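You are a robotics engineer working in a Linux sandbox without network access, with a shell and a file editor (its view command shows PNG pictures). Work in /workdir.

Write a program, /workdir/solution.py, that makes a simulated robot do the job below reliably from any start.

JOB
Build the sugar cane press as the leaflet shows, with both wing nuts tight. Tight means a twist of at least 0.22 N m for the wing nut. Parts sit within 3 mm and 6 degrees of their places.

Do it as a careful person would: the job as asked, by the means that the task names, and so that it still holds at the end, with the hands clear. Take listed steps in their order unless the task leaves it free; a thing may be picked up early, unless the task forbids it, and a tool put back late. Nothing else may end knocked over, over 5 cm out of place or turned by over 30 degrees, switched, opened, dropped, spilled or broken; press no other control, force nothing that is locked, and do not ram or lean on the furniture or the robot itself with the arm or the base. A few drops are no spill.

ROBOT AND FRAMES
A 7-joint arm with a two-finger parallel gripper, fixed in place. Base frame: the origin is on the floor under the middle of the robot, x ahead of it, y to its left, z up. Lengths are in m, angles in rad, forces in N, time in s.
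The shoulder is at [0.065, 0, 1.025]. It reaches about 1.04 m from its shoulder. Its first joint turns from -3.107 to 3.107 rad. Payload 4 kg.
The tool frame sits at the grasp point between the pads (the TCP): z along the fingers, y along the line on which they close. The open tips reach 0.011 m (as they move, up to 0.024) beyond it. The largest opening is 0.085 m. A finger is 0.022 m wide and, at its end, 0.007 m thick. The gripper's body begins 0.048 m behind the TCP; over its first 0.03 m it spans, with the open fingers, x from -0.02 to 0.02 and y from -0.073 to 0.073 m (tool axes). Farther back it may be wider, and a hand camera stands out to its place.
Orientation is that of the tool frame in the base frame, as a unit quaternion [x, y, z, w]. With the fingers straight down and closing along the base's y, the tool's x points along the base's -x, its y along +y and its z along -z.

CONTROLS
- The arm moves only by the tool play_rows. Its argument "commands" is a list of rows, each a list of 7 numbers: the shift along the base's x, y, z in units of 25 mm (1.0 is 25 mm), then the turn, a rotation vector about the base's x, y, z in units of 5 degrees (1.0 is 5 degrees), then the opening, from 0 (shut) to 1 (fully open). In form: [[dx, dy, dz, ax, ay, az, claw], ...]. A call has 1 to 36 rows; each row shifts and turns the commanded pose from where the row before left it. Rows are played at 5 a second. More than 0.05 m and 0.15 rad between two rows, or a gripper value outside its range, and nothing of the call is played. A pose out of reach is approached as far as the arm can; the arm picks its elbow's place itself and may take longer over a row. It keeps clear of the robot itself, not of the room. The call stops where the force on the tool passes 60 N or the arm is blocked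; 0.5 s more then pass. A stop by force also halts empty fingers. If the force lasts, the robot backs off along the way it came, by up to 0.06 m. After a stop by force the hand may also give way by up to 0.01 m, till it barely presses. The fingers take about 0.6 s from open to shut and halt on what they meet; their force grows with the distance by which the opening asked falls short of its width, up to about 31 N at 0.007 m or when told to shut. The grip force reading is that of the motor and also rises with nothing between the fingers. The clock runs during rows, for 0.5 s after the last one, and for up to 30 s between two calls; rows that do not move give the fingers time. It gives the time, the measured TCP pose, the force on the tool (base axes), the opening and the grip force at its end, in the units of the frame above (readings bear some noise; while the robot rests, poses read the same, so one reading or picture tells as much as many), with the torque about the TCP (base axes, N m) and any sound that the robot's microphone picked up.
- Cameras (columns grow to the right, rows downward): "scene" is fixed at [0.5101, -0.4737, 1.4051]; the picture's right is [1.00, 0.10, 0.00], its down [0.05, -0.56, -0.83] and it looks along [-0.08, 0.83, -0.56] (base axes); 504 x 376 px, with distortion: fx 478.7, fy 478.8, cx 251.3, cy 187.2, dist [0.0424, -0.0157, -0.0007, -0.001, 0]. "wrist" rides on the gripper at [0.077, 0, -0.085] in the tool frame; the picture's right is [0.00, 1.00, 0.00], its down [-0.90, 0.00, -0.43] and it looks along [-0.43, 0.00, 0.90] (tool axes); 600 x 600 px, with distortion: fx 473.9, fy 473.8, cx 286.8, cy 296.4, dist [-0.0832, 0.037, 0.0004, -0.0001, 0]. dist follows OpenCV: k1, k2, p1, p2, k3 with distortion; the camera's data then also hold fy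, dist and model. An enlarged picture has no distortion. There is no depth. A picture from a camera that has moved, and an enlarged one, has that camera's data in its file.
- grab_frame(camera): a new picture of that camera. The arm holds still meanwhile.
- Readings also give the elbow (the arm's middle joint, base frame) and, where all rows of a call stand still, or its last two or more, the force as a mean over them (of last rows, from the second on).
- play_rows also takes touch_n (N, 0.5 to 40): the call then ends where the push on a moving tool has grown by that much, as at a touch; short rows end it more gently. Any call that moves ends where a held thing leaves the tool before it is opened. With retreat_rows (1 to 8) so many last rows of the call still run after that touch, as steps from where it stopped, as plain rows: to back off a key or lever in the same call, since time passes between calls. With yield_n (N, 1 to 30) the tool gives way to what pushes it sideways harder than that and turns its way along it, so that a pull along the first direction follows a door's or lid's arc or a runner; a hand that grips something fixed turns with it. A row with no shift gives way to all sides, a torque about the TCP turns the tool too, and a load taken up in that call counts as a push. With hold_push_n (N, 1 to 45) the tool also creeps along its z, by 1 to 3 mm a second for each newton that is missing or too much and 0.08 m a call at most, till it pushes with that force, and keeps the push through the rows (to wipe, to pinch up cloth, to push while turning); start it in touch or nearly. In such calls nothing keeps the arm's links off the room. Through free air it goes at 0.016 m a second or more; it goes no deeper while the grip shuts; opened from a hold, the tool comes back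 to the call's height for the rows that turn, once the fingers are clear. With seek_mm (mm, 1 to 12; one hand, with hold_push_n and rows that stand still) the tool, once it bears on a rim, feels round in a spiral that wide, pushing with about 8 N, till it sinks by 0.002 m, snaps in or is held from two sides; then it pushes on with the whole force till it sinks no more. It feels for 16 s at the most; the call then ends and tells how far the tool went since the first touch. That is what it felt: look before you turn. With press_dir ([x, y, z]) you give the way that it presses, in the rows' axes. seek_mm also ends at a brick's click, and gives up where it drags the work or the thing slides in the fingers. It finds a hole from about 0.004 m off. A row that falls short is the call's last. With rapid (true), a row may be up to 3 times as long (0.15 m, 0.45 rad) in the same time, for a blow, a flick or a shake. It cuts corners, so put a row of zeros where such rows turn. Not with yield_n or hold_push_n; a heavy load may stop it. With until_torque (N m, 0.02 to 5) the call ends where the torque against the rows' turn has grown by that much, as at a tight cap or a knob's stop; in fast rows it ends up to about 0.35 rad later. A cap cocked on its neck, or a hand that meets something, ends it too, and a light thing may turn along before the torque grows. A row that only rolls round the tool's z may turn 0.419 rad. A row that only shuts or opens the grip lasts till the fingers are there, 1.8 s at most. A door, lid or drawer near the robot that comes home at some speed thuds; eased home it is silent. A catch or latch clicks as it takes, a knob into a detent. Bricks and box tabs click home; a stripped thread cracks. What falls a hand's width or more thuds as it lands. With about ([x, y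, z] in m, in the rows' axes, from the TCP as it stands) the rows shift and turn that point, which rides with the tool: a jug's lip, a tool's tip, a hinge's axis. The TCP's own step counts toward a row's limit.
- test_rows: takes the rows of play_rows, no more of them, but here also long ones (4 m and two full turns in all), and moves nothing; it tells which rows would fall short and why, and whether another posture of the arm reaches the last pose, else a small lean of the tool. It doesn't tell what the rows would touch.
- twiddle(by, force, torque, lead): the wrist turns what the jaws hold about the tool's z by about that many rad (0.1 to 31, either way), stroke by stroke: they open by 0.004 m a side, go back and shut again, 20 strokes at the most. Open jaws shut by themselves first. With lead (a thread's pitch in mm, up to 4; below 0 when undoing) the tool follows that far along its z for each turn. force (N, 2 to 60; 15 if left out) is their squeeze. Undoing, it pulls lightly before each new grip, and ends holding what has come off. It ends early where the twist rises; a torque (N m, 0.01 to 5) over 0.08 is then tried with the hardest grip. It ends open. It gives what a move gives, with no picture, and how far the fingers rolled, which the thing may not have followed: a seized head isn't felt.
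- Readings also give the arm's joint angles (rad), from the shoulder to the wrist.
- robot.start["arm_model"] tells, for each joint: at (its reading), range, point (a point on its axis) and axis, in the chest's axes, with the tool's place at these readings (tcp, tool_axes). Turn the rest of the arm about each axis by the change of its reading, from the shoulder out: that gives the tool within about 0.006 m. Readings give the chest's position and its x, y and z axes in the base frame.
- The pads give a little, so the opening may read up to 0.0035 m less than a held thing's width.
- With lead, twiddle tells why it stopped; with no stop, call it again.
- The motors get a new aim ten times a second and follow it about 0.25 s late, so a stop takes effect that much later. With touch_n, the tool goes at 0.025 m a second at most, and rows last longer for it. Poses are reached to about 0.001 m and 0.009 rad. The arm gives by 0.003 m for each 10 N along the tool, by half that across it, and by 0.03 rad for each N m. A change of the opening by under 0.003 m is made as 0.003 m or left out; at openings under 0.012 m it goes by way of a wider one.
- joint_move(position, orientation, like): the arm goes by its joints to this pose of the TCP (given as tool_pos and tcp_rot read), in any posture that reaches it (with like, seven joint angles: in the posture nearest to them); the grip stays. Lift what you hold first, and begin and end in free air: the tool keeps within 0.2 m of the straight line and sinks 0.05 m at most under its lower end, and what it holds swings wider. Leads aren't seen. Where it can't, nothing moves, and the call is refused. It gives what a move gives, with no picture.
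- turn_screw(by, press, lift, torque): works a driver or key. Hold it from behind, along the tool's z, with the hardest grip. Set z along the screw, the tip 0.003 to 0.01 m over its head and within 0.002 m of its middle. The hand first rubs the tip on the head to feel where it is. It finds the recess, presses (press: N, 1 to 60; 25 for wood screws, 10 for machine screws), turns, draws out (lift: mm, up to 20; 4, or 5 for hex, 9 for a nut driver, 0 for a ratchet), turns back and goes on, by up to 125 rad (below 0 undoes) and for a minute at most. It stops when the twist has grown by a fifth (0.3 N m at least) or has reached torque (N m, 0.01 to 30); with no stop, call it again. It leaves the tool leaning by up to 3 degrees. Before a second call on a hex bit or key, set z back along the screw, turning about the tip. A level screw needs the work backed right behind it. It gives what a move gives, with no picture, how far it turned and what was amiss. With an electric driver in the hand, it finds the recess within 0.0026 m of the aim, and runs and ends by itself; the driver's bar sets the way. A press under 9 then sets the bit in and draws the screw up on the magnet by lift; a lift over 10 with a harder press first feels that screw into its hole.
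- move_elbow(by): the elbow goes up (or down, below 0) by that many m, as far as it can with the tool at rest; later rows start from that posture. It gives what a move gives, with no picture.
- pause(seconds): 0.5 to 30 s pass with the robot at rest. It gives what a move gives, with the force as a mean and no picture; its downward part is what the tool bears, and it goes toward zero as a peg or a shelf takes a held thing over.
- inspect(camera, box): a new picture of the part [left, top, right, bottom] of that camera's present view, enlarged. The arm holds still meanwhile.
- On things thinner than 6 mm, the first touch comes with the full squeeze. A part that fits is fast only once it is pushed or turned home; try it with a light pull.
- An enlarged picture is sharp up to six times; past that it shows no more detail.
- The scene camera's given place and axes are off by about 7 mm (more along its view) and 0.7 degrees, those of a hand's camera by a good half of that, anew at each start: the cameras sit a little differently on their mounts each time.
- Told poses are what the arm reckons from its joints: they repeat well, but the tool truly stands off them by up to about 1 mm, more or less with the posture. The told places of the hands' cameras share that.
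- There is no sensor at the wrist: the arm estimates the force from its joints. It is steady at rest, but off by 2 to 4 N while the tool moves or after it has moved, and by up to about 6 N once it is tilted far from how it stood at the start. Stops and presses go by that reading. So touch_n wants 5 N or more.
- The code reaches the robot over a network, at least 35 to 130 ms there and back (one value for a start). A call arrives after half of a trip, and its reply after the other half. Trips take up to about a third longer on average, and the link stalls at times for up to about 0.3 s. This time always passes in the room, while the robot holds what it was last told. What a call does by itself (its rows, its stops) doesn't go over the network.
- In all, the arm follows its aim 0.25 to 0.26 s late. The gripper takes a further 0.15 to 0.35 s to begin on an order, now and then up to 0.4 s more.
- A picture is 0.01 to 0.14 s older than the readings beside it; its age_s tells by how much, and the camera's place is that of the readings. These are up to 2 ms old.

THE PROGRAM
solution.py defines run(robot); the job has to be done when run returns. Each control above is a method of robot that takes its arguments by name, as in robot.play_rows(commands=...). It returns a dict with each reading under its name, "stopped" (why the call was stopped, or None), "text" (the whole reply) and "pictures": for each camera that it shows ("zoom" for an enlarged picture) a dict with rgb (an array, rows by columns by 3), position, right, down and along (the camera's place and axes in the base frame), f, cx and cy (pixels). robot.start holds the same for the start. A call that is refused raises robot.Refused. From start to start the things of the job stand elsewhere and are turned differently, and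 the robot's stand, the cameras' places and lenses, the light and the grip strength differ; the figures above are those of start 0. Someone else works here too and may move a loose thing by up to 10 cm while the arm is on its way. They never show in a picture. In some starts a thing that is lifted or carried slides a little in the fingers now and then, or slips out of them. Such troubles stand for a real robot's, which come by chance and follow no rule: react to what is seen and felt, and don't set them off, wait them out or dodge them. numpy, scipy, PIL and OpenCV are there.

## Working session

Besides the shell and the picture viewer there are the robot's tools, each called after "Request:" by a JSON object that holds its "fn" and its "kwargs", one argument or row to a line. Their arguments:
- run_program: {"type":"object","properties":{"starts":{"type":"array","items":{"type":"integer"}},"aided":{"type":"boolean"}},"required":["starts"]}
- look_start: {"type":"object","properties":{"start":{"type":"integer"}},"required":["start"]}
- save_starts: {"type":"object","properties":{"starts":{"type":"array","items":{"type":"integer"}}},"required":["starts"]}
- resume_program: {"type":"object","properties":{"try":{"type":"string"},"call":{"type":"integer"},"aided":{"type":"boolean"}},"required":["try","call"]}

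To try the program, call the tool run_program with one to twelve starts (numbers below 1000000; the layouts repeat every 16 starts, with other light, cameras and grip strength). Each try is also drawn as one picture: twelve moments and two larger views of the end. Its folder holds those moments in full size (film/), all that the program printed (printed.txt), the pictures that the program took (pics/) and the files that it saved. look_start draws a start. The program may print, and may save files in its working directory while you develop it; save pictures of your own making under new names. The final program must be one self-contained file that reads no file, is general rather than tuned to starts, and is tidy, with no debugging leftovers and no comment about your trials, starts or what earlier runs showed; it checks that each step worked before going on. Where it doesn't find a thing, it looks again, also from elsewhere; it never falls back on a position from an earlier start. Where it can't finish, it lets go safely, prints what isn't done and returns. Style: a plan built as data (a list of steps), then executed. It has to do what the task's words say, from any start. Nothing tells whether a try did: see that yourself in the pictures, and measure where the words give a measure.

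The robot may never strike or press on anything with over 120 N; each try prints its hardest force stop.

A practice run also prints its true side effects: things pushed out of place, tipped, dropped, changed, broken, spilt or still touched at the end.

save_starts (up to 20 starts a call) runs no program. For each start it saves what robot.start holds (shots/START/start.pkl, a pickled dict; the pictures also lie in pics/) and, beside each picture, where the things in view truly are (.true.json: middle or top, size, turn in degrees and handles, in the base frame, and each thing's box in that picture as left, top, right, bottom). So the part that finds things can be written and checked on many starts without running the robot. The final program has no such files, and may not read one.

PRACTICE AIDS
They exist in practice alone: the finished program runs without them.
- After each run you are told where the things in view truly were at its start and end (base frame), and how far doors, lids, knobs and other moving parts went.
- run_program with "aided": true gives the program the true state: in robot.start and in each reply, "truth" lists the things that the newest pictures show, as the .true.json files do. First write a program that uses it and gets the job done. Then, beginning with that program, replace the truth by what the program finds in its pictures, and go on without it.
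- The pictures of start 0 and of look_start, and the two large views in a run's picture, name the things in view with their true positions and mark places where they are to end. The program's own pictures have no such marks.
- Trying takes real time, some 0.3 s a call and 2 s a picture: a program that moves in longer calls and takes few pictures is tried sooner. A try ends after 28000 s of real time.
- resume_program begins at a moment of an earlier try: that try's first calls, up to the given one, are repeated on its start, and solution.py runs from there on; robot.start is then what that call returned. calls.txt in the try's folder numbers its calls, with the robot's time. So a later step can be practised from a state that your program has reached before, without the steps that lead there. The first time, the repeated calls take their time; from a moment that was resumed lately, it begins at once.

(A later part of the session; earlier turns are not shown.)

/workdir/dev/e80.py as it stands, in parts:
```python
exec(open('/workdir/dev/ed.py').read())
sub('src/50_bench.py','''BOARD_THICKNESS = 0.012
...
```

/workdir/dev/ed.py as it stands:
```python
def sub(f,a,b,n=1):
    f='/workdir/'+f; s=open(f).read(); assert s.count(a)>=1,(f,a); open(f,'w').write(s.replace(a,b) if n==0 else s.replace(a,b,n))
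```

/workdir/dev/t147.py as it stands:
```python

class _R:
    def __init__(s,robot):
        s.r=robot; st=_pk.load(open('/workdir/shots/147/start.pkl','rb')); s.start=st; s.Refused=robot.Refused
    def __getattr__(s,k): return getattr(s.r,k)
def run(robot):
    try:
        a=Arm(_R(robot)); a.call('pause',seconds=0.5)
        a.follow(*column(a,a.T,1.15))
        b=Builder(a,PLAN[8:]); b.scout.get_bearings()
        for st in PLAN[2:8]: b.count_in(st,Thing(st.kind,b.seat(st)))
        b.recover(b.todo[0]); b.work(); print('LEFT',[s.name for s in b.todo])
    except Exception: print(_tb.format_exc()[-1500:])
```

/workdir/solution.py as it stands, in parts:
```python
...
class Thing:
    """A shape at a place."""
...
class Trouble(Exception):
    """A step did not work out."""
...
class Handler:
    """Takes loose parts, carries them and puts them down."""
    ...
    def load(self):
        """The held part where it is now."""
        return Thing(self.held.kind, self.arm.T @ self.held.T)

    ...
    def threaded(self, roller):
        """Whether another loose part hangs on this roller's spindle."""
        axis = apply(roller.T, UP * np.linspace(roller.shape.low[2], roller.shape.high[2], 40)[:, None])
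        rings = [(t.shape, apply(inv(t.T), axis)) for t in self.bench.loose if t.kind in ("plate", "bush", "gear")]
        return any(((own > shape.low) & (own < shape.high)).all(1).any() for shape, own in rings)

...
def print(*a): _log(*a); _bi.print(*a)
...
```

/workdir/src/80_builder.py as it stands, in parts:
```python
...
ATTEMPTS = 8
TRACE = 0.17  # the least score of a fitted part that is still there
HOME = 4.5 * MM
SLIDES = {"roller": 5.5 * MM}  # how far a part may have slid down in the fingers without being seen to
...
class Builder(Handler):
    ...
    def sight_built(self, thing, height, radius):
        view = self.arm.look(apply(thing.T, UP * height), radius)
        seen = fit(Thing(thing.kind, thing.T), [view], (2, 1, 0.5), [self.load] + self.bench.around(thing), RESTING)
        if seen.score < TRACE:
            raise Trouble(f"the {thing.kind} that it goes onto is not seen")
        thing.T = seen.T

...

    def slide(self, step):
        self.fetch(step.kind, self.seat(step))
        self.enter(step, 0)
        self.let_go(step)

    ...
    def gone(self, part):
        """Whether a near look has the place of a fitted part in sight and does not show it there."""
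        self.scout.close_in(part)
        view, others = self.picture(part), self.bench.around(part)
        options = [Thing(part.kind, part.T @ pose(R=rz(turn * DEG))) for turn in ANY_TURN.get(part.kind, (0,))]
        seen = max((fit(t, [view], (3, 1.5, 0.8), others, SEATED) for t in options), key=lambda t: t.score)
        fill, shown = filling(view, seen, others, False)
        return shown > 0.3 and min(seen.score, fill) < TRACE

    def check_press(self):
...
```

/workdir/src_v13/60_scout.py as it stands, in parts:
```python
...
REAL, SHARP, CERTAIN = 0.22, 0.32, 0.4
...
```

```bash
cd /workdir; grep -n -E "AUDIT|scan|survey|==|!!|trouble|THREAD|sight_built|bearings|END|study" runs/084_start147/log.txt | cut -c1-230 | head -70
```

```text
2:[544s c12]   scan +plate[32, 201, 30]t78m0.47 +bar[8, -124, 42]t0m0.61
3:[573s c27] bearings base [407.1 363.8 756.9] yaw -45.0 lean [0. 0.] cam [-1.   0.5  4.3] [-5.6  0.9  1.5] front 0.201 leaflet ['[-298.1  218.6  -12. ] yaw -3.5 lean [-0.  0.]']
4:[573s c27] !! recover
6:[591s c36]   scan +bush[-17, 125, 13]t67m0.35
7:[598s c43]   scan +bush[-403, -130, 10]t1m0.67 +bush[-412, 30, 10]t1m0.69 +bush[-391, -30, 10]t0m0.63
8:[602s c49]   scan +plate[26, 209, 22]t78m0.47 +bar[-1, -115, 36]t0m0.64
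10:[610s c58]   scan +gear[213, -155, 6]t0m0.52 +gear[312, -81, 9]t7m0.62 +gear[422, -13, 6]t0m0.55 +nut[328, -182, -1]t0m0.36 +nut[399, -93, 11]t5m0.56
11:[619s c67]   scan -bush[-17, 125, 13]t67m0.35
12:[619s c67]    trouble: the bush is not where it was seen
13:[633s c75]   study nut score 0.61 moved 1.0 tilt 0 [ 327.7 -181.4  -12. ] yaw 148.1 lean [-0.2 -0.1]
14:[633s c75] survey {'bush': 3, 'plate': 1, 'bar': 1, 'gear': 3, 'nut': 2}
15:[640s c78]    AUDIT roller 0.20 fill 0.88 shown 0.90
16:[642s c80]    AUDIT roller 0.53 fill 0.83 shown 1.00
17:[645s c82]    AUDIT roller 0.48 fill 0.90 shown 1.00
18:[645s c82] == fit the top plate
19:[654s c92]   study plate score 0.65 moved 1.5 tilt 78 [ 27.3 214.3  22.7] yaw 170.0 lean [ 77.2 -13.5]
27:[699s c125]   study plate score 0.78 moved 8.9 tilt 0 [201.9 -21.5   0.6] yaw 65.1 lean [-0. -0.]
30:[704s c128]    trouble: the plate is not where it was seen
32:[704s c128] !! recover
34:[715s c141]   scan -plate[202, -22, 7]t0m0.75 +plate[229, -9, 7]t1m0.79 +bush[94, 185, 3]t92m0.31
35:[729s c150]   scan +roller[91, 234, 9]t91m0.42
36:[744s c162]   study bush score 0.75 moved 10.2 tilt 91 [ 96.1 169.1  11.6] yaw -174.5 lean [-90.8  -8.8]
37:[744s c162] survey {'bush': 4, 'bar': 1, 'gear': 3, 'nut': 2, 'plate': 1, 'roller': 1}
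38:[747s c164]    AUDIT roller 0.20 fill 0.88 shown 0.90
39:[749s c166]    AUDIT roller 0.52 fill 0.85 shown 1.00
40:[752s c168]    AUDIT roller 0.49 fill 0.89 shown 1.00
41:[752s c168] == fit the top plate
42:[759s c177]   study plate score 0.80 moved 0.5 tilt 0 [229.4  -9.    0.6] yaw 65.7 lean [-0.1  0. ]
52:[787s c196] == fit the upper back bush
53:[797s c204]   study bush score 0.73 moved 0.2 tilt 1 [-391.3  -29.6    0.1] yaw 45.0 lean [-0.6  0.3]
60:[812s c217]    sight_built roller 0.08 shift [ 0.1 -0.5 -0. ] turn [-0. -0.  2.]
61:[812s c217]    trouble: the roller that it goes onto is not seen
63:[812s c217] !! recover
69:[852s c240] survey {'bush': 4, 'bar': 1, 'gear': 3, 'nut': 2, 'roller': 1}
70:[852s c240] == fit the upper back bush
71:[861s c248]   study bush score 0.71 moved 0.7 tilt 0 [190.5  36.5   0. ] yaw -34.8 lean [-0.1 -0.1]
78:[874s c260]    sight_built roller 0.06 shift [-0.6  0.6  0. ] turn [ 0.  -0.  -5.9]
79:[874s c260]    trouble: the roller that it goes onto is not seen
81:[874s c260] !! recover
87:[912s c283] survey {'bush': 4, 'bar': 1, 'gear': 3, 'nut': 2, 'roller': 1}
88:[912s c283] == fit the upper back bush
89:[921s c291]   study bush score 0.70 moved 0.8 tilt 1 [210.6  37.3   0.1] yaw -34.9 lean [-0.7  0.2]
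96:[935s c303]    sight_built roller 0.07 shift [-0.7  0.3 -0. ] turn [  0.    0.  -18.8]
97:[935s c303]    trouble: the roller that it goes onto is not seen
99:[935s c303] !! recover
105:[971s c325] survey {'bush': 4, 'bar': 1, 'gear': 3, 'nut': 2, 'roller': 1}
106:[971s c325] == fit the upper back bush
107:[980s c332]   study bush score 0.73 moved 0.4 tilt 0 [210.4  36.8   0. ] yaw -75.0 lean [-0.2 -0.2]
114:[993s c344]    sight_built roller 0.04 shift [0.2 0.7 0. ] turn [-0.   0.  -4.4]
115:[993s c344]    trouble: the roller that it goes onto is not seen
117:[993s c344] !! recover
123:[1026s c366] survey {'bush': 4, 'bar': 1, 'gear': 3, 'nut': 2, 'roller': 1}
124:[1026s c366] == fit the upper back bush
125:[1037s c377]   study bush score 0.71 moved 0.7 tilt 0 [190.5  19.5   0. ] yaw -135.0 lean [0.1 0. ]
132:[1049s c389]    sight_built roller 0.08 shift [0.4 0.  0. ] turn [ 0.  -0.  -6.8]
133:[1049s c389]    trouble: the roller that it goes onto is not seen
135:[1049s c389] !! recover
141:[1083s c410] survey {'bush': 4, 'bar': 1, 'gear': 3, 'nut': 2, 'roller': 1}
142:[1083s c410] == fit the upper back bush
143:[1091s c417]   study bush score 0.70 moved 0.7 tilt 0 [210.5  37.5   0. ] yaw -175.0 lean [-0.2  0.1]
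150:[1104s c429]    sight_built roller 0.06 shift [0.  0.2 0. ] turn [-0.  -0.  -4.8]
151:[1104s c429]    trouble: the roller that it goes onto is not seen
153:[1104s c429] !! recover
159:[1137s c450] survey {'bush': 4, 'bar': 1, 'gear': 3, 'nut': 2, 'roller': 1}
160:[1137s c450] == fit the upper back bush
161:[1145s c457]   study bush score 0.72 moved 1.4 tilt 0 [209.6  35.7   0. ] yaw 45.0 lean [-0.1 -0. ]
168:[1158s c469]    sight_built roller 0.05 shift [0.  0.2 0. ] turn [-0.   0.  -1.6]
169:[1158s c469]    trouble: the roller that it goes onto is not seen
171:[1158s c469] !! recover
177:[1191s c490] survey {'bush': 4, 'bar': 1, 'gear': 3, 'nut': 2, 'roller': 1}
```

```bash
cd /workdir; python3 - <<'E'
exec(open('/workdir/dev/ed.py').read())
f='src/80_builder.py'
sub(f,"        return shown > 0.3 and min(seen.score, fill) < TRACE\n","        return shown > 0.3 and (seen.score < SHARP or fill < 0.25)\n")
sub(f,"TRACE = 0.17  # the least score of a fitted part that is still there\n","GLIMPSED = 0.17  # the least score of a fitted part that is seen past the held one\n")
sub(f,"seen.score < TRACE","seen.score < GLIMPSED")
sub('dev/t147.py',"PLAN[8:]","PLAN[8:10]")
E
python3 dev/build.py dev/log.py dev/t147.py
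```

```text
2395 lines
```

Request:
{"fn": "resume_program", "kwargs": {
  "try": "082_start147",
  "call": 460
}}

```text
start 147: the program ran to its end; ended at 1851 s after 997 calls; force stops 0; side effects: none; picture: runs/085_start147/film.png
truly, at the start (base frame, m): red press base middle [0.4, 0.357, 0.817], turned -45.0 degrees; brass bush middle [-0.002, 0.525, 0.762], turned -54.0 degrees; brass bush middle [0.077, 0.588, 0.762], turned -28.0 degrees; fluted roller middle [0.171, 0.569, 0.816], turned -12.0 degrees; iron gear middle [0.664, 0.025, 0.758], turned -129.0 degrees; brass bush middle [0.104, 0.644, 0.762], turned 134.0 degrees; brass bush middle [0.103, 0.534, 0.762], turned 117.0 degrees; fluted roller middle [0.422, 0.515, 0.816], turned 125.0 degrees; iron gear middle [0.416, 0.072, 0.758], turned 167.0 degrees; brass bush middle [0.25, 0.559, 0.762], turned -49.0 degrees; brass bush middle [0.201, 0.655, 0.762], turned -148.0 degrees; fluted roller middle [0.327, 0.556, 0.816], turned -155.0 degrees; iron gear middle [0.538, 0.054, 0.758], turned 68.0 degrees; red top plate middle [0.647, 0.223, 0.766], turned -45.0 degrees; turning bar middle [0.293, 0.251, 0.787], turned -45.0 degrees; wing nut middle [0.567, 0.374, 0.76], turned 37.0 degrees
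truly, at the end (base frame, m): red press base middle [0.4, 0.357, 0.817], turned -45.0 degrees; brass bush middle [0.137, 0.524, 0.765], turned 88.0 degrees; brass bush middle [0.523, 0.211, 0.762], turned -154.0 degrees; fluted roller middle [0.418, 0.332, 0.84], turned -35.0 degrees; iron gear middle [0.664, 0.025, 0.758], turned -129.0 degrees; brass bush middle [0.222, 0.563, 0.762], turned 118.0 degrees; fluted roller middle [0.374, 0.374, 0.84], turned 146.0 degrees; iron gear middle [0.416, 0.072, 0.758], turned 167.0 degrees; brass bush middle [0.166, 0.619, 0.772], turned 76.0 degrees; fluted roller middle [0.108, 0.635, 0.773], turned -105.0 degrees; iron gear middle [0.538, 0.054, 0.758], turned 68.0 degrees; red top plate middle [0.561, 0.477, 0.746], turned -52.0 degrees; turning bar middle [0.293, 0.25, 0.787], turned -45.0 degrees; wing nut middle [0.59, -0.016, 0.763], turned -142.0 degrees; wing nut middle [0.478, -0.029, 0.751], turned 103.0 degrees; cane press leaflet middle [0.389, 0.759, 0.873], turned -49.0 degrees
A roller has come out of the press.
A bush has come out of the press.
To fit the lower back bush: the bush is not in the fingers.
To fit the lower back bush: the bush is not in the fingers.
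To fit the lower back bush: the bush is not where it was seen.
To fit the lower back bush: the bush won't stand upright.
To fit the lower back bush: the bush won't stand upright.
To fit the lower back bush: the bush won't stand upright.
To fit the lower back bush: the bush is not in the fingers.
To fit the lower back bush: the bush is not where it was seen.
LEFT ['fit the lower back bush', 'fit the back roller', 'fit the top plate', 'fit the upper back bush']
```

```bash
cd /workdir; grep -n -E "AUDIT|scan|survey|==|!!|trouble|THREAD|END|study|plan|put|LOST|ROOM" runs/085_start147/log.txt | cut -c1-190 | head -110
```

```text
2:[544s c12]   scan +plate[31, 201, 30]t78m0.47 +bar[7, -124, 41]t0m0.61
3:[548s c14]   scan +plate[125, 145, 95]t63m0.23
5:[573s c27] !! recover
7:[591s c37]   scan +bush[-17, 123, 14]t78m0.39
8:[599s c44]   scan +bush[-403, -130, 10]t1m0.66 +bush[-412, 30, 10]t1m0.68 +bush[-392, -29, 11]t6m0.63
9:[604s c49]   scan +plate[26, 209, 23]t78m0.48 +bar[-1, -116, 36]t0m0.63
10:[609s c56]   scan +gear[213, -155, 6]t1m0.52 +gear[312, -81, 9]t7m0.61 +gear[422, -13, 6]t1m0.49 +nut[329, -182, 1]t15m0.28 +nut[399, -94, 11]t5m0.57
11:[626s c72]   study bush score 0.48 moved 4.3 tilt 79 [-19.4 111.   16. ] yaw 172.8 lean [-78.3   8.9]
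12:[636s c79]   study nut score 0.56 moved 2.1 tilt 0 [ 327.7 -182.1  -12. ] yaw 147.3 lean [-0.1  0. ]
13:[636s c79] survey {'bush': 4, 'plate': 1, 'bar': 1, 'gear': 3, 'nut': 2}
14:[641s c82]    AUDIT roller 0.13 fill 0.85 shown 0.98
16:[641s c90]   scan +roller[-11, 178, 31]t76m0.40
17:[656s c97] survey {'bush': 4, 'plate': 1, 'bar': 1, 'gear': 3, 'nut': 2, 'roller': 1}
18:[664s c101]    AUDIT roller 0.54 fill 0.73 shown 0.99
19:[666s c103]    AUDIT roller 0.51 fill 0.99 shown 1.00
20:[668s c105]    AUDIT bush 0.09 fill 0.00 shown 0.41
22:[668s c116]   scan +nut[45, -112, 8]t90m0.28 +nut[155, -155, 9]t90m0.30 +nut[148, -140, 17]t90m0.26
23:[686s c124]   scan -nut[155, -155, 9]t90m0.30 -nut[148, -140, 17]t90m0.26
24:[696s c133]   scan -nut[45, -112, 8]t90m0.28
25:[696s c133]    trouble: the nut is not where it was seen
26:[696s c133] survey {'bush': 4, 'plate': 1, 'bar': 1, 'gear': 3, 'nut': 2, 'roller': 1}
27:[696s c133] == fit the lower back bush
28:[709s c145]   study bush score 0.73 moved 0.3 tilt 0 [-412.2   29.9    0. ] yaw 44.9 lean [-0.1 -0. ]
29:[709s c145]   plan w30.0 play 6.0 lean 0 up 0 3.4s
35:[732s c160]   put [-270.   55.    0.] yaw 25.0 lean [-0.  0.]
36:[741s c176]   study bush score 0.73 moved 0.8 tilt 1 [-269.7   55.6    0.1] yaw 45.0 lean [-0.6  0.1]
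37:[741s c176]   plan w30.0 play 6.0 lean 1 up 0 3.5s
41:[753s c182]    trouble: the bush is not in the fingers
42:[753s c182]    LOST gap 0.0 for 30.0
44:[753s c182] !! recover
46:[770s c194]   scan +bush[-271, 55, 10]t1m0.71
47:[783s c201] survey {'bush': 4, 'plate': 1, 'bar': 1, 'gear': 3, 'nut': 2, 'roller': 1}
48:[792s c205]    AUDIT roller 0.55 fill 0.74 shown 0.98
49:[794s c207]    AUDIT roller 0.50 fill 0.98 shown 1.00
50:[794s c207] == fit the lower back bush
51:[804s c215]   study bush score 0.73 moved 0.5 tilt 0 [-403.  -129.4    0. ] yaw 4.9 lean [-0.1  0.1]
52:[804s c215]   plan w30.0 play 6.0 lean 0 up 0 3.2s
59:[831s c233]   put [-170.  127.    0.] yaw -35.0 lean [-0.  0.]
60:[838s c243]   study bush score 0.72 moved 0.8 tilt 0 [-170.4  127.6    0. ] yaw -35.5 lean [-0.2 -0.2]
61:[838s c243]   plan w30.0 play 6.0 lean 0 up 0 3.3s
66:[854s c252]    trouble: the hand was stopped on its way
67:[854s c252]    trouble: the bush is not in the fingers
68:[854s c252]    LOST gap 0.0 for 30.0
70:[854s c252] !! recover
72:[867s c264]   scan +bush[-165, 134, 13]t67m0.59
73:[880s c272] survey {'bush': 4, 'plate': 1, 'bar': 1, 'gear': 3, 'nut': 2, 'roller': 1}
74:[885s c275]    AUDIT roller 0.54 fill 0.74 shown 0.99
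75:[887s c277]    AUDIT roller 0.50 fill 0.99 shown 1.00
76:[887s c277] == fit the lower back bush
77:[900s c290]   study bush score 0.62 moved 1.3 tilt 0 [-391.1  -29.1    0.1] yaw -35.1 lean [-0.1 -0.4]
78:[900s c290]   plan w30.0 play 6.0 lean 0 up 0 3.1s
84:[928s c307]   put [190.  37.  -0.] yaw -95.0 lean [-0.  0.]
85:[934s c314]   study bush score 0.73 moved 0.7 tilt 1 [189.9  37.6   0.1] yaw -95.1 lean [-0.4  0.4]
86:[934s c314]   plan w30.0 play 6.0 lean 1 up 0 3.4s
88:[940s c316]    trouble: the bush is not where it was seen
90:[940s c316] !! recover
92:[952s c327]   scan -bush[190, 38, 10]t1m0.70 +bush[156, 106, 10]t1m0.72
93:[972s c337] survey {'bush': 4, 'plate': 1, 'bar': 1, 'gear': 3, 'nut': 2, 'roller': 1}
94:[981s c341]    AUDIT roller 0.56 fill 0.74 shown 0.98
95:[983s c343]    AUDIT roller 0.49 fill 0.99 shown 1.00
96:[983s c343] == fit the lower back bush
97:[991s c354]   study bush score 0.73 moved 0.5 tilt 1 [155.8 105.1   0.1] yaw 44.9 lean [-0.6 -0.3]
98:[991s c354]   plan w30.0 play 6.0 lean 1 up 0 3.6s
104:[1014s c369]   put [230.  37.  -0.] yaw 25.0 lean [-0.  0.]
105:[1020s c376]   study bush score 0.71 moved 0.8 tilt 1 [230.7  37.1   0.1] yaw 44.9 lean [-0.7  0.2]
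106:[1020s c376]   plan w30.0 play 6.0 lean 1 up 0 3.3s
112:[1044s c392]   put [330.  19.  -0.] yaw 25.0 lean [-0.  0.]
113:[1051s c402]   study bush score 0.73 moved 0.5 tilt 0 [330.4  19.3   0. ] yaw 45.0 lean [-0.  0.]
114:[1051s c402]   plan w30.0 play 6.0 lean 0 up 0 3.9s
120:[1075s c417]   put [230. -71.  -0.] yaw 45.0 lean [-0.  0.]
121:[1082s c427]   study bush score 0.74 moved 1.0 tilt 0 [230.6 -70.3   0. ] yaw -35.0 lean [-0.2  0.2]
122:[1082s c427]   plan w30.0 play 6.0 lean 0 up 0 3.5s
128:[1105s c442]   put [170. -53.  -0.] yaw -35.0 lean [-0.  0.]
129:[1114s c455]   study bush score 0.70 moved 1.7 tilt 0 [170.9 -51.6   0.1] yaw 45.0 lean [0.1 0.4]
130:[1114s c455]   plan w30.0 play 6.0 lean 0 up 0 4.2s
136:[1138s c470]   put [270. -17.  -0.] yaw 25.0 lean [-0.  0.]
137:[1146s c483]   study bush score 0.73 moved 0.7 tilt 0 [270.3 -16.5   0.1] yaw 45.0 lean [-0.4  0.1]
138:[1146s c483]   plan w30.0 play 6.0 lean 0 up 0 3.9s
144:[1170s c498]   put [190.  19.  -0.] yaw 45.0 lean [-0.  0.]
145:[1170s c498]    trouble: the bush won't stand upright
147:[1170s c498] !! recover
149:[1198s c517] survey {'bush': 4, 'plate': 1, 'bar': 1, 'gear': 3, 'nut': 2, 'roller': 1}
150:[1205s c521]    AUDIT roller 0.56 fill 0.73 shown 0.99
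151:[1208s c523]    AUDIT roller 0.50 fill 0.99 shown 1.00
152:[1208s c523] == fit the lower back bush
153:[1218s c534]   study bush score 0.69 moved 0.0 tilt 67 [-169.8  126.2    9.4] yaw 147.7 lean [-58.   34.2]
154:[1218s c534]   plan w30.0 play 6.0 lean 22 up 8 2.7s
160:[1252s c552]   put [-288.9  -16.2    0. ] yaw -55.0 lean [-0.  0.]
161:[1262s c562]   study bush score 0.66 moved 0.9 tilt 1 [-289.2  -17.2    0.1] yaw 45.0 lean [-0.5  0.5]
162:[1262s c562]   plan w30.0 play 6.0 lean 1 up 0 3.6s
168:[1287s c577]   put [-230.  127.    0.] yaw 45.0 lean [-0.  0.]
169:[1294s c584]   study bush score 0.73 moved 0.4 tilt 0 [-229.6  127.     0.1] yaw 45.0 lean [-0.3 -0.2]
170:[1294s c584]   plan w30.0 play 6.0 lean 0 up 0 3.3s
176:[1317s c599]   put [-330.   19.    0.] yaw 45.0 lean [-0.  0.]
177:[1327s c615]   study bush score 0.71 moved 0.8 tilt 0 [-330.    19.8    0. ] yaw 45.0 lean [-0.1  0.2]
178:[1327s c615]   plan w30.0 play 6.0 lean 0 up 0 3.1s
184:[1353s c630]   put [-310.  109.    0.] yaw 45.0 lean [-0.  0.]
185:[1362s c643]   study bush score 0.66 moved 0.7 tilt 0 [-310.2  109.6    0.1] yaw 45.0 lean [-0.3  0.1]
186:[1362s c643]   plan w30.0 play 6.0 lean 0 up 0 3.2s
192:[1392s c660]   put [350.  37.  -0.] yaw -35.0 lean [-0.  0.]
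194:[1399s c668]   study bush score 0.70 moved 0.8 tilt 0 [350.7  37.1   0.1] yaw 45.0 lean [-0.2  0.2]
195:[1399s c668]   plan w30.0 play 6.0 lean 0 up 0 3.3s
201:[1423s c684]   put [270.  37.  -0.] yaw 45.0 lean [-0.  0.]
202:[1423s c684]    trouble: the bush won't stand upright
204:[1423s c684] !! recover
206:[1452s c701] survey {'bush': 4, 'plate': 1, 'bar': 1, 'gear': 3, 'nut': 2, 'roller': 1}
207:[1457s c704]    AUDIT roller 0.52 fill 0.96 shown 1.00
208:[1458s c706]    AUDIT roller 0.48 fill 0.90 shown 1.00
209:[1458s c706] == fit the lower back bush
210:[1466s c712]   study bush score 0.71 moved 0.4 tilt 0 [270.3  37.1   0.1] yaw 45.0 lean [-0.1  0.3]
```

View /workdir/runs/085_start147/film.png

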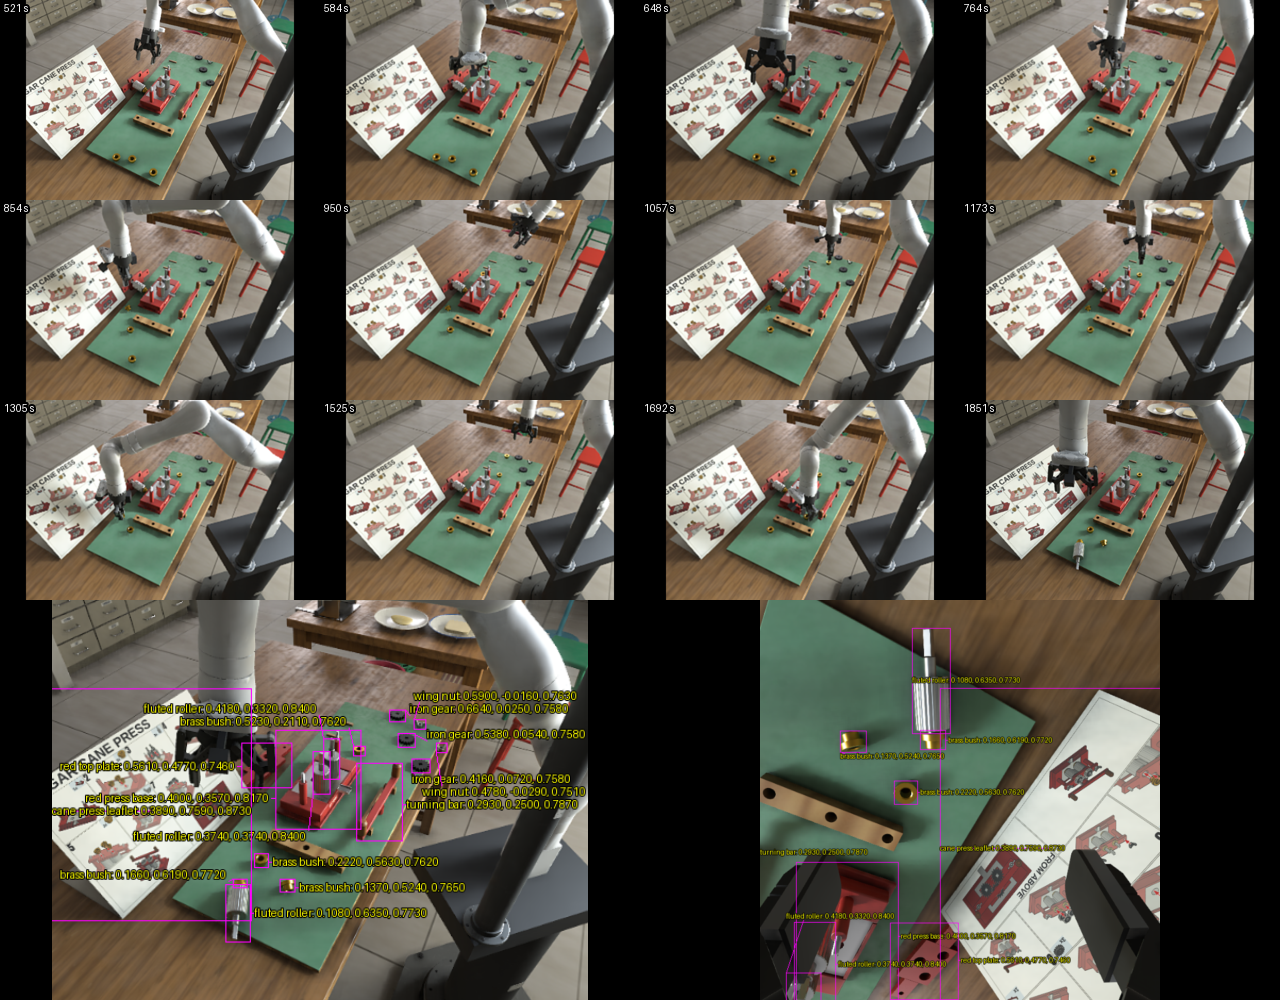

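```bash
cd /workdir; python3 - <<'E'
exec(open('/workdir/dev/ed.py').read())
f='src/80_builder.py'
sub(f,'''    def slide(self, step):
''','''    def slide(self, step):
        if any(done.kind == "roller" and done.height > step.height for done in self.fitted):
            raise Trouble("the fitted rollers are in the way")
''')
E
python3 dev/build.py; python3 - <<'E'
import pickle,glob,types
exec(open('/workdir/solution.py').read())
for f in ['runs/085_start147/rc182.pkl','runs/084_start147/rc217.pkl']+sorted(glob.glob('runs/080_start11[0-9]/ck*.pkl'))[::6]:
    st=pickle.load(open(f,'rb'))
    loose=[Thing(k,T) for k,T,_,_ in st['loose']]
    h=types.SimpleNamespace(bench=types.SimpleNamespace(loose=loose))
    r=[bool(Handler.threaded(h,t)) for t in loose if t.kind=='roller']
    if r: print(f,r)
n=0
for f in glob.glob('runs/0[78]*/[cr][kc]*.pkl'):
    if '147' in f: continue
    st=pickle.load(open(f,'rb')); loose=[Thing(k,T) for k,T,_,_ in st['loose']]
    h=types.SimpleNamespace(bench=types.SimpleNamespace(loose=loose))
    for t in loose:
        if t.kind=='roller':
            n+=1
            if Handler.threaded(h,t): print('threaded',f)
    b=[Thing(k,T) for k,T,_,_ in st['loose'] if k=='plate']
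print(n,'rollers checked')
E
python3 -m pyflakes solution.py 2>&1 | head; awk 'length>135' solution.py | wc -l; diff /tmp/solution_v13.py solution.py
```

```text
2202 lines
runs/085_start147/rc182.pkl [True]
runs/084_start147/rc217.pkl [True]
runs/080_start118/ck255.pkl [False]
runs/080_start118/ck643.pkl [False]
1014 rollers checked
python3.13: No module named pyflakes
0
1803a1804,1809
>     def threaded(self, roller):
>         """Whether another loose part hangs on this roller's spindle."""
>         axis = apply(roller.T, UP * np.linspace(roller.shape.low[2], roller.shape.high[2], 40)[:, None])
>         rings = [(t.shape, apply(inv(t.T), axis)) for t in self.bench.loose if t.kind in ("plate", "bush", "gear")]
>         return any(((own > shape.low) & (own < shape.high)).all(1).any() for shape, own in rings)
> 
1838a1845,1846
>             if kind == "roller" and self.threaded(part) and self.make_room(part):
>                 continue
1882a1891
> GLIMPSED = 0.17  # the least score of a fitted part that is seen past the held one
1903c1912
<         self.todo = list(plan)
---
>         self.todo, self.fitted = list(plan), {}
1928c1937,1940
<         return fit(thing, [view], (2, 1, 0.5), [self.load] + self.bench.around(thing), RESTING)
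---
>         seen = fit(Thing(thing.kind, thing.T), [view], (2, 1, 0.5), [self.load] + self.bench.around(thing), RESTING)
>         if seen.score < GLIMPSED:
>             raise Trouble(f"the {thing.kind} that it goes onto is not seen")
>         thing.T = seen.T
2011a2024,2027
>     def count_in(self, step, part):
>         self.fitted[step] = part
>         self.bench.built.append(part)
> 
2019c2035
<         self.bench.built.append(part)
---
>         self.count_in(step, part)
2021a2038,2039
>         if any(done.kind == "roller" and done.height > step.height for done in self.fitted):
>             raise Trouble("the fitted rollers are in the way")
2114a2133,2154
>     def gone(self, part):
>         """Whether a near look has the place of a fitted part in sight and does not show it there."""
>         self.scout.close_in(part)
>         view, others = self.picture(part), self.bench.around(part)
>         options = [Thing(part.kind, part.T @ pose(R=rz(turn * DEG))) for turn in ANY_TURN.get(part.kind, (0,))]
>         seen = max((fit(t, [view], (3, 1.5, 0.8), others, SEATED) for t in options), key=lambda t: t.score)
>         fill, shown = filling(view, seen, others, False)
>         return shown > 0.3 and (seen.score < SHARP or fill < 0.25)
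> 
>     def check_press(self):
>         """Takes up again the steps whose parts have been knocked out of the press, unless the plate lies over them."""
>         if any(t.kind == "plate" and t.middle[2] > self.bench.top + 0.05 for t in self.bench.things):
>             return
>         for step in sorted(self.fitted, key=lambda step: -step.height):
>             covered = any(other.at == step.at and other.height > step.height for other in self.fitted)
>             if not covered and self.gone(self.fitted[step]):
>                 print(f"A {step.kind} has come out of the press.")
>                 self.bench.built.remove(self.fitted.pop(step))
>                 self.todo.insert(0, step)
>                 self.scout.scan()
>                 self.find_parts(step)
> 
2116c2156
<         """Frees the hand and looks at everything anew; tells whether the step's part has come to its place after all."""
---
>         """Frees the hand, looks at everything anew and brings the list of steps up to date."""
2118,2119c2158
<             self.stand_back()
<             return False
---
>             return self.stand_back()
2124c2163
<             return False
---
>             return
2129,2130c2168,2172
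<         if part is not None:
<             self.bench.built.append(part)
---
>         if part is None:
>             scout.look_down_at(place)
>             self.find_parts(step)
>         else:
>             self.count_in(step, part)
2132,2135c2174,2175
<             return True
<         scout.look_down_at(place)
<         self.find_parts(step)
<         return False
---
>             self.todo.remove(step)
>         self.check_press()
2138,2139c2178,2184
<         """Does one step, trying again after each mishap; tells whether it is done."""
<         for attempt in range(ATTEMPTS):
---
>         getattr(self, step.action)(step)
>         self.todo.remove(step)
> 
>     def work(self):
>         """Does the steps in their order, recovering after each mishap, as far as it gets, and stands back."""
>         mishaps, upset = Counter(), False
>         while self.todo and mishaps[step := self.todo[0]] < ATTEMPTS:
2141,2143c2186,2187
<                 if not (attempt and self.recover(step)):
<                     getattr(self, step.action)(step)
<                 return True
---
>                 (self.recover if upset else self.carry_out)(step)
>                 upset = False
2146,2151c2190,2191
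<         return False
< 
<     def work(self):
<         """Does the steps in their order, as far as it gets, and stands back."""
<         while self.todo and self.carry_out(self.todo[0]):
<             self.todo.pop(0)
---
>                 mishaps[step] += 1
>                 upset = True
```

```bash
cd /workdir; rm -rf src_v14; cp -r src src_v14; md5sum solution.py; grep -c "_wrap\|_say\|pickle" solution.py
```

```text
73e01561953f4dec0951eeaa770d2b92  solution.py
0
```

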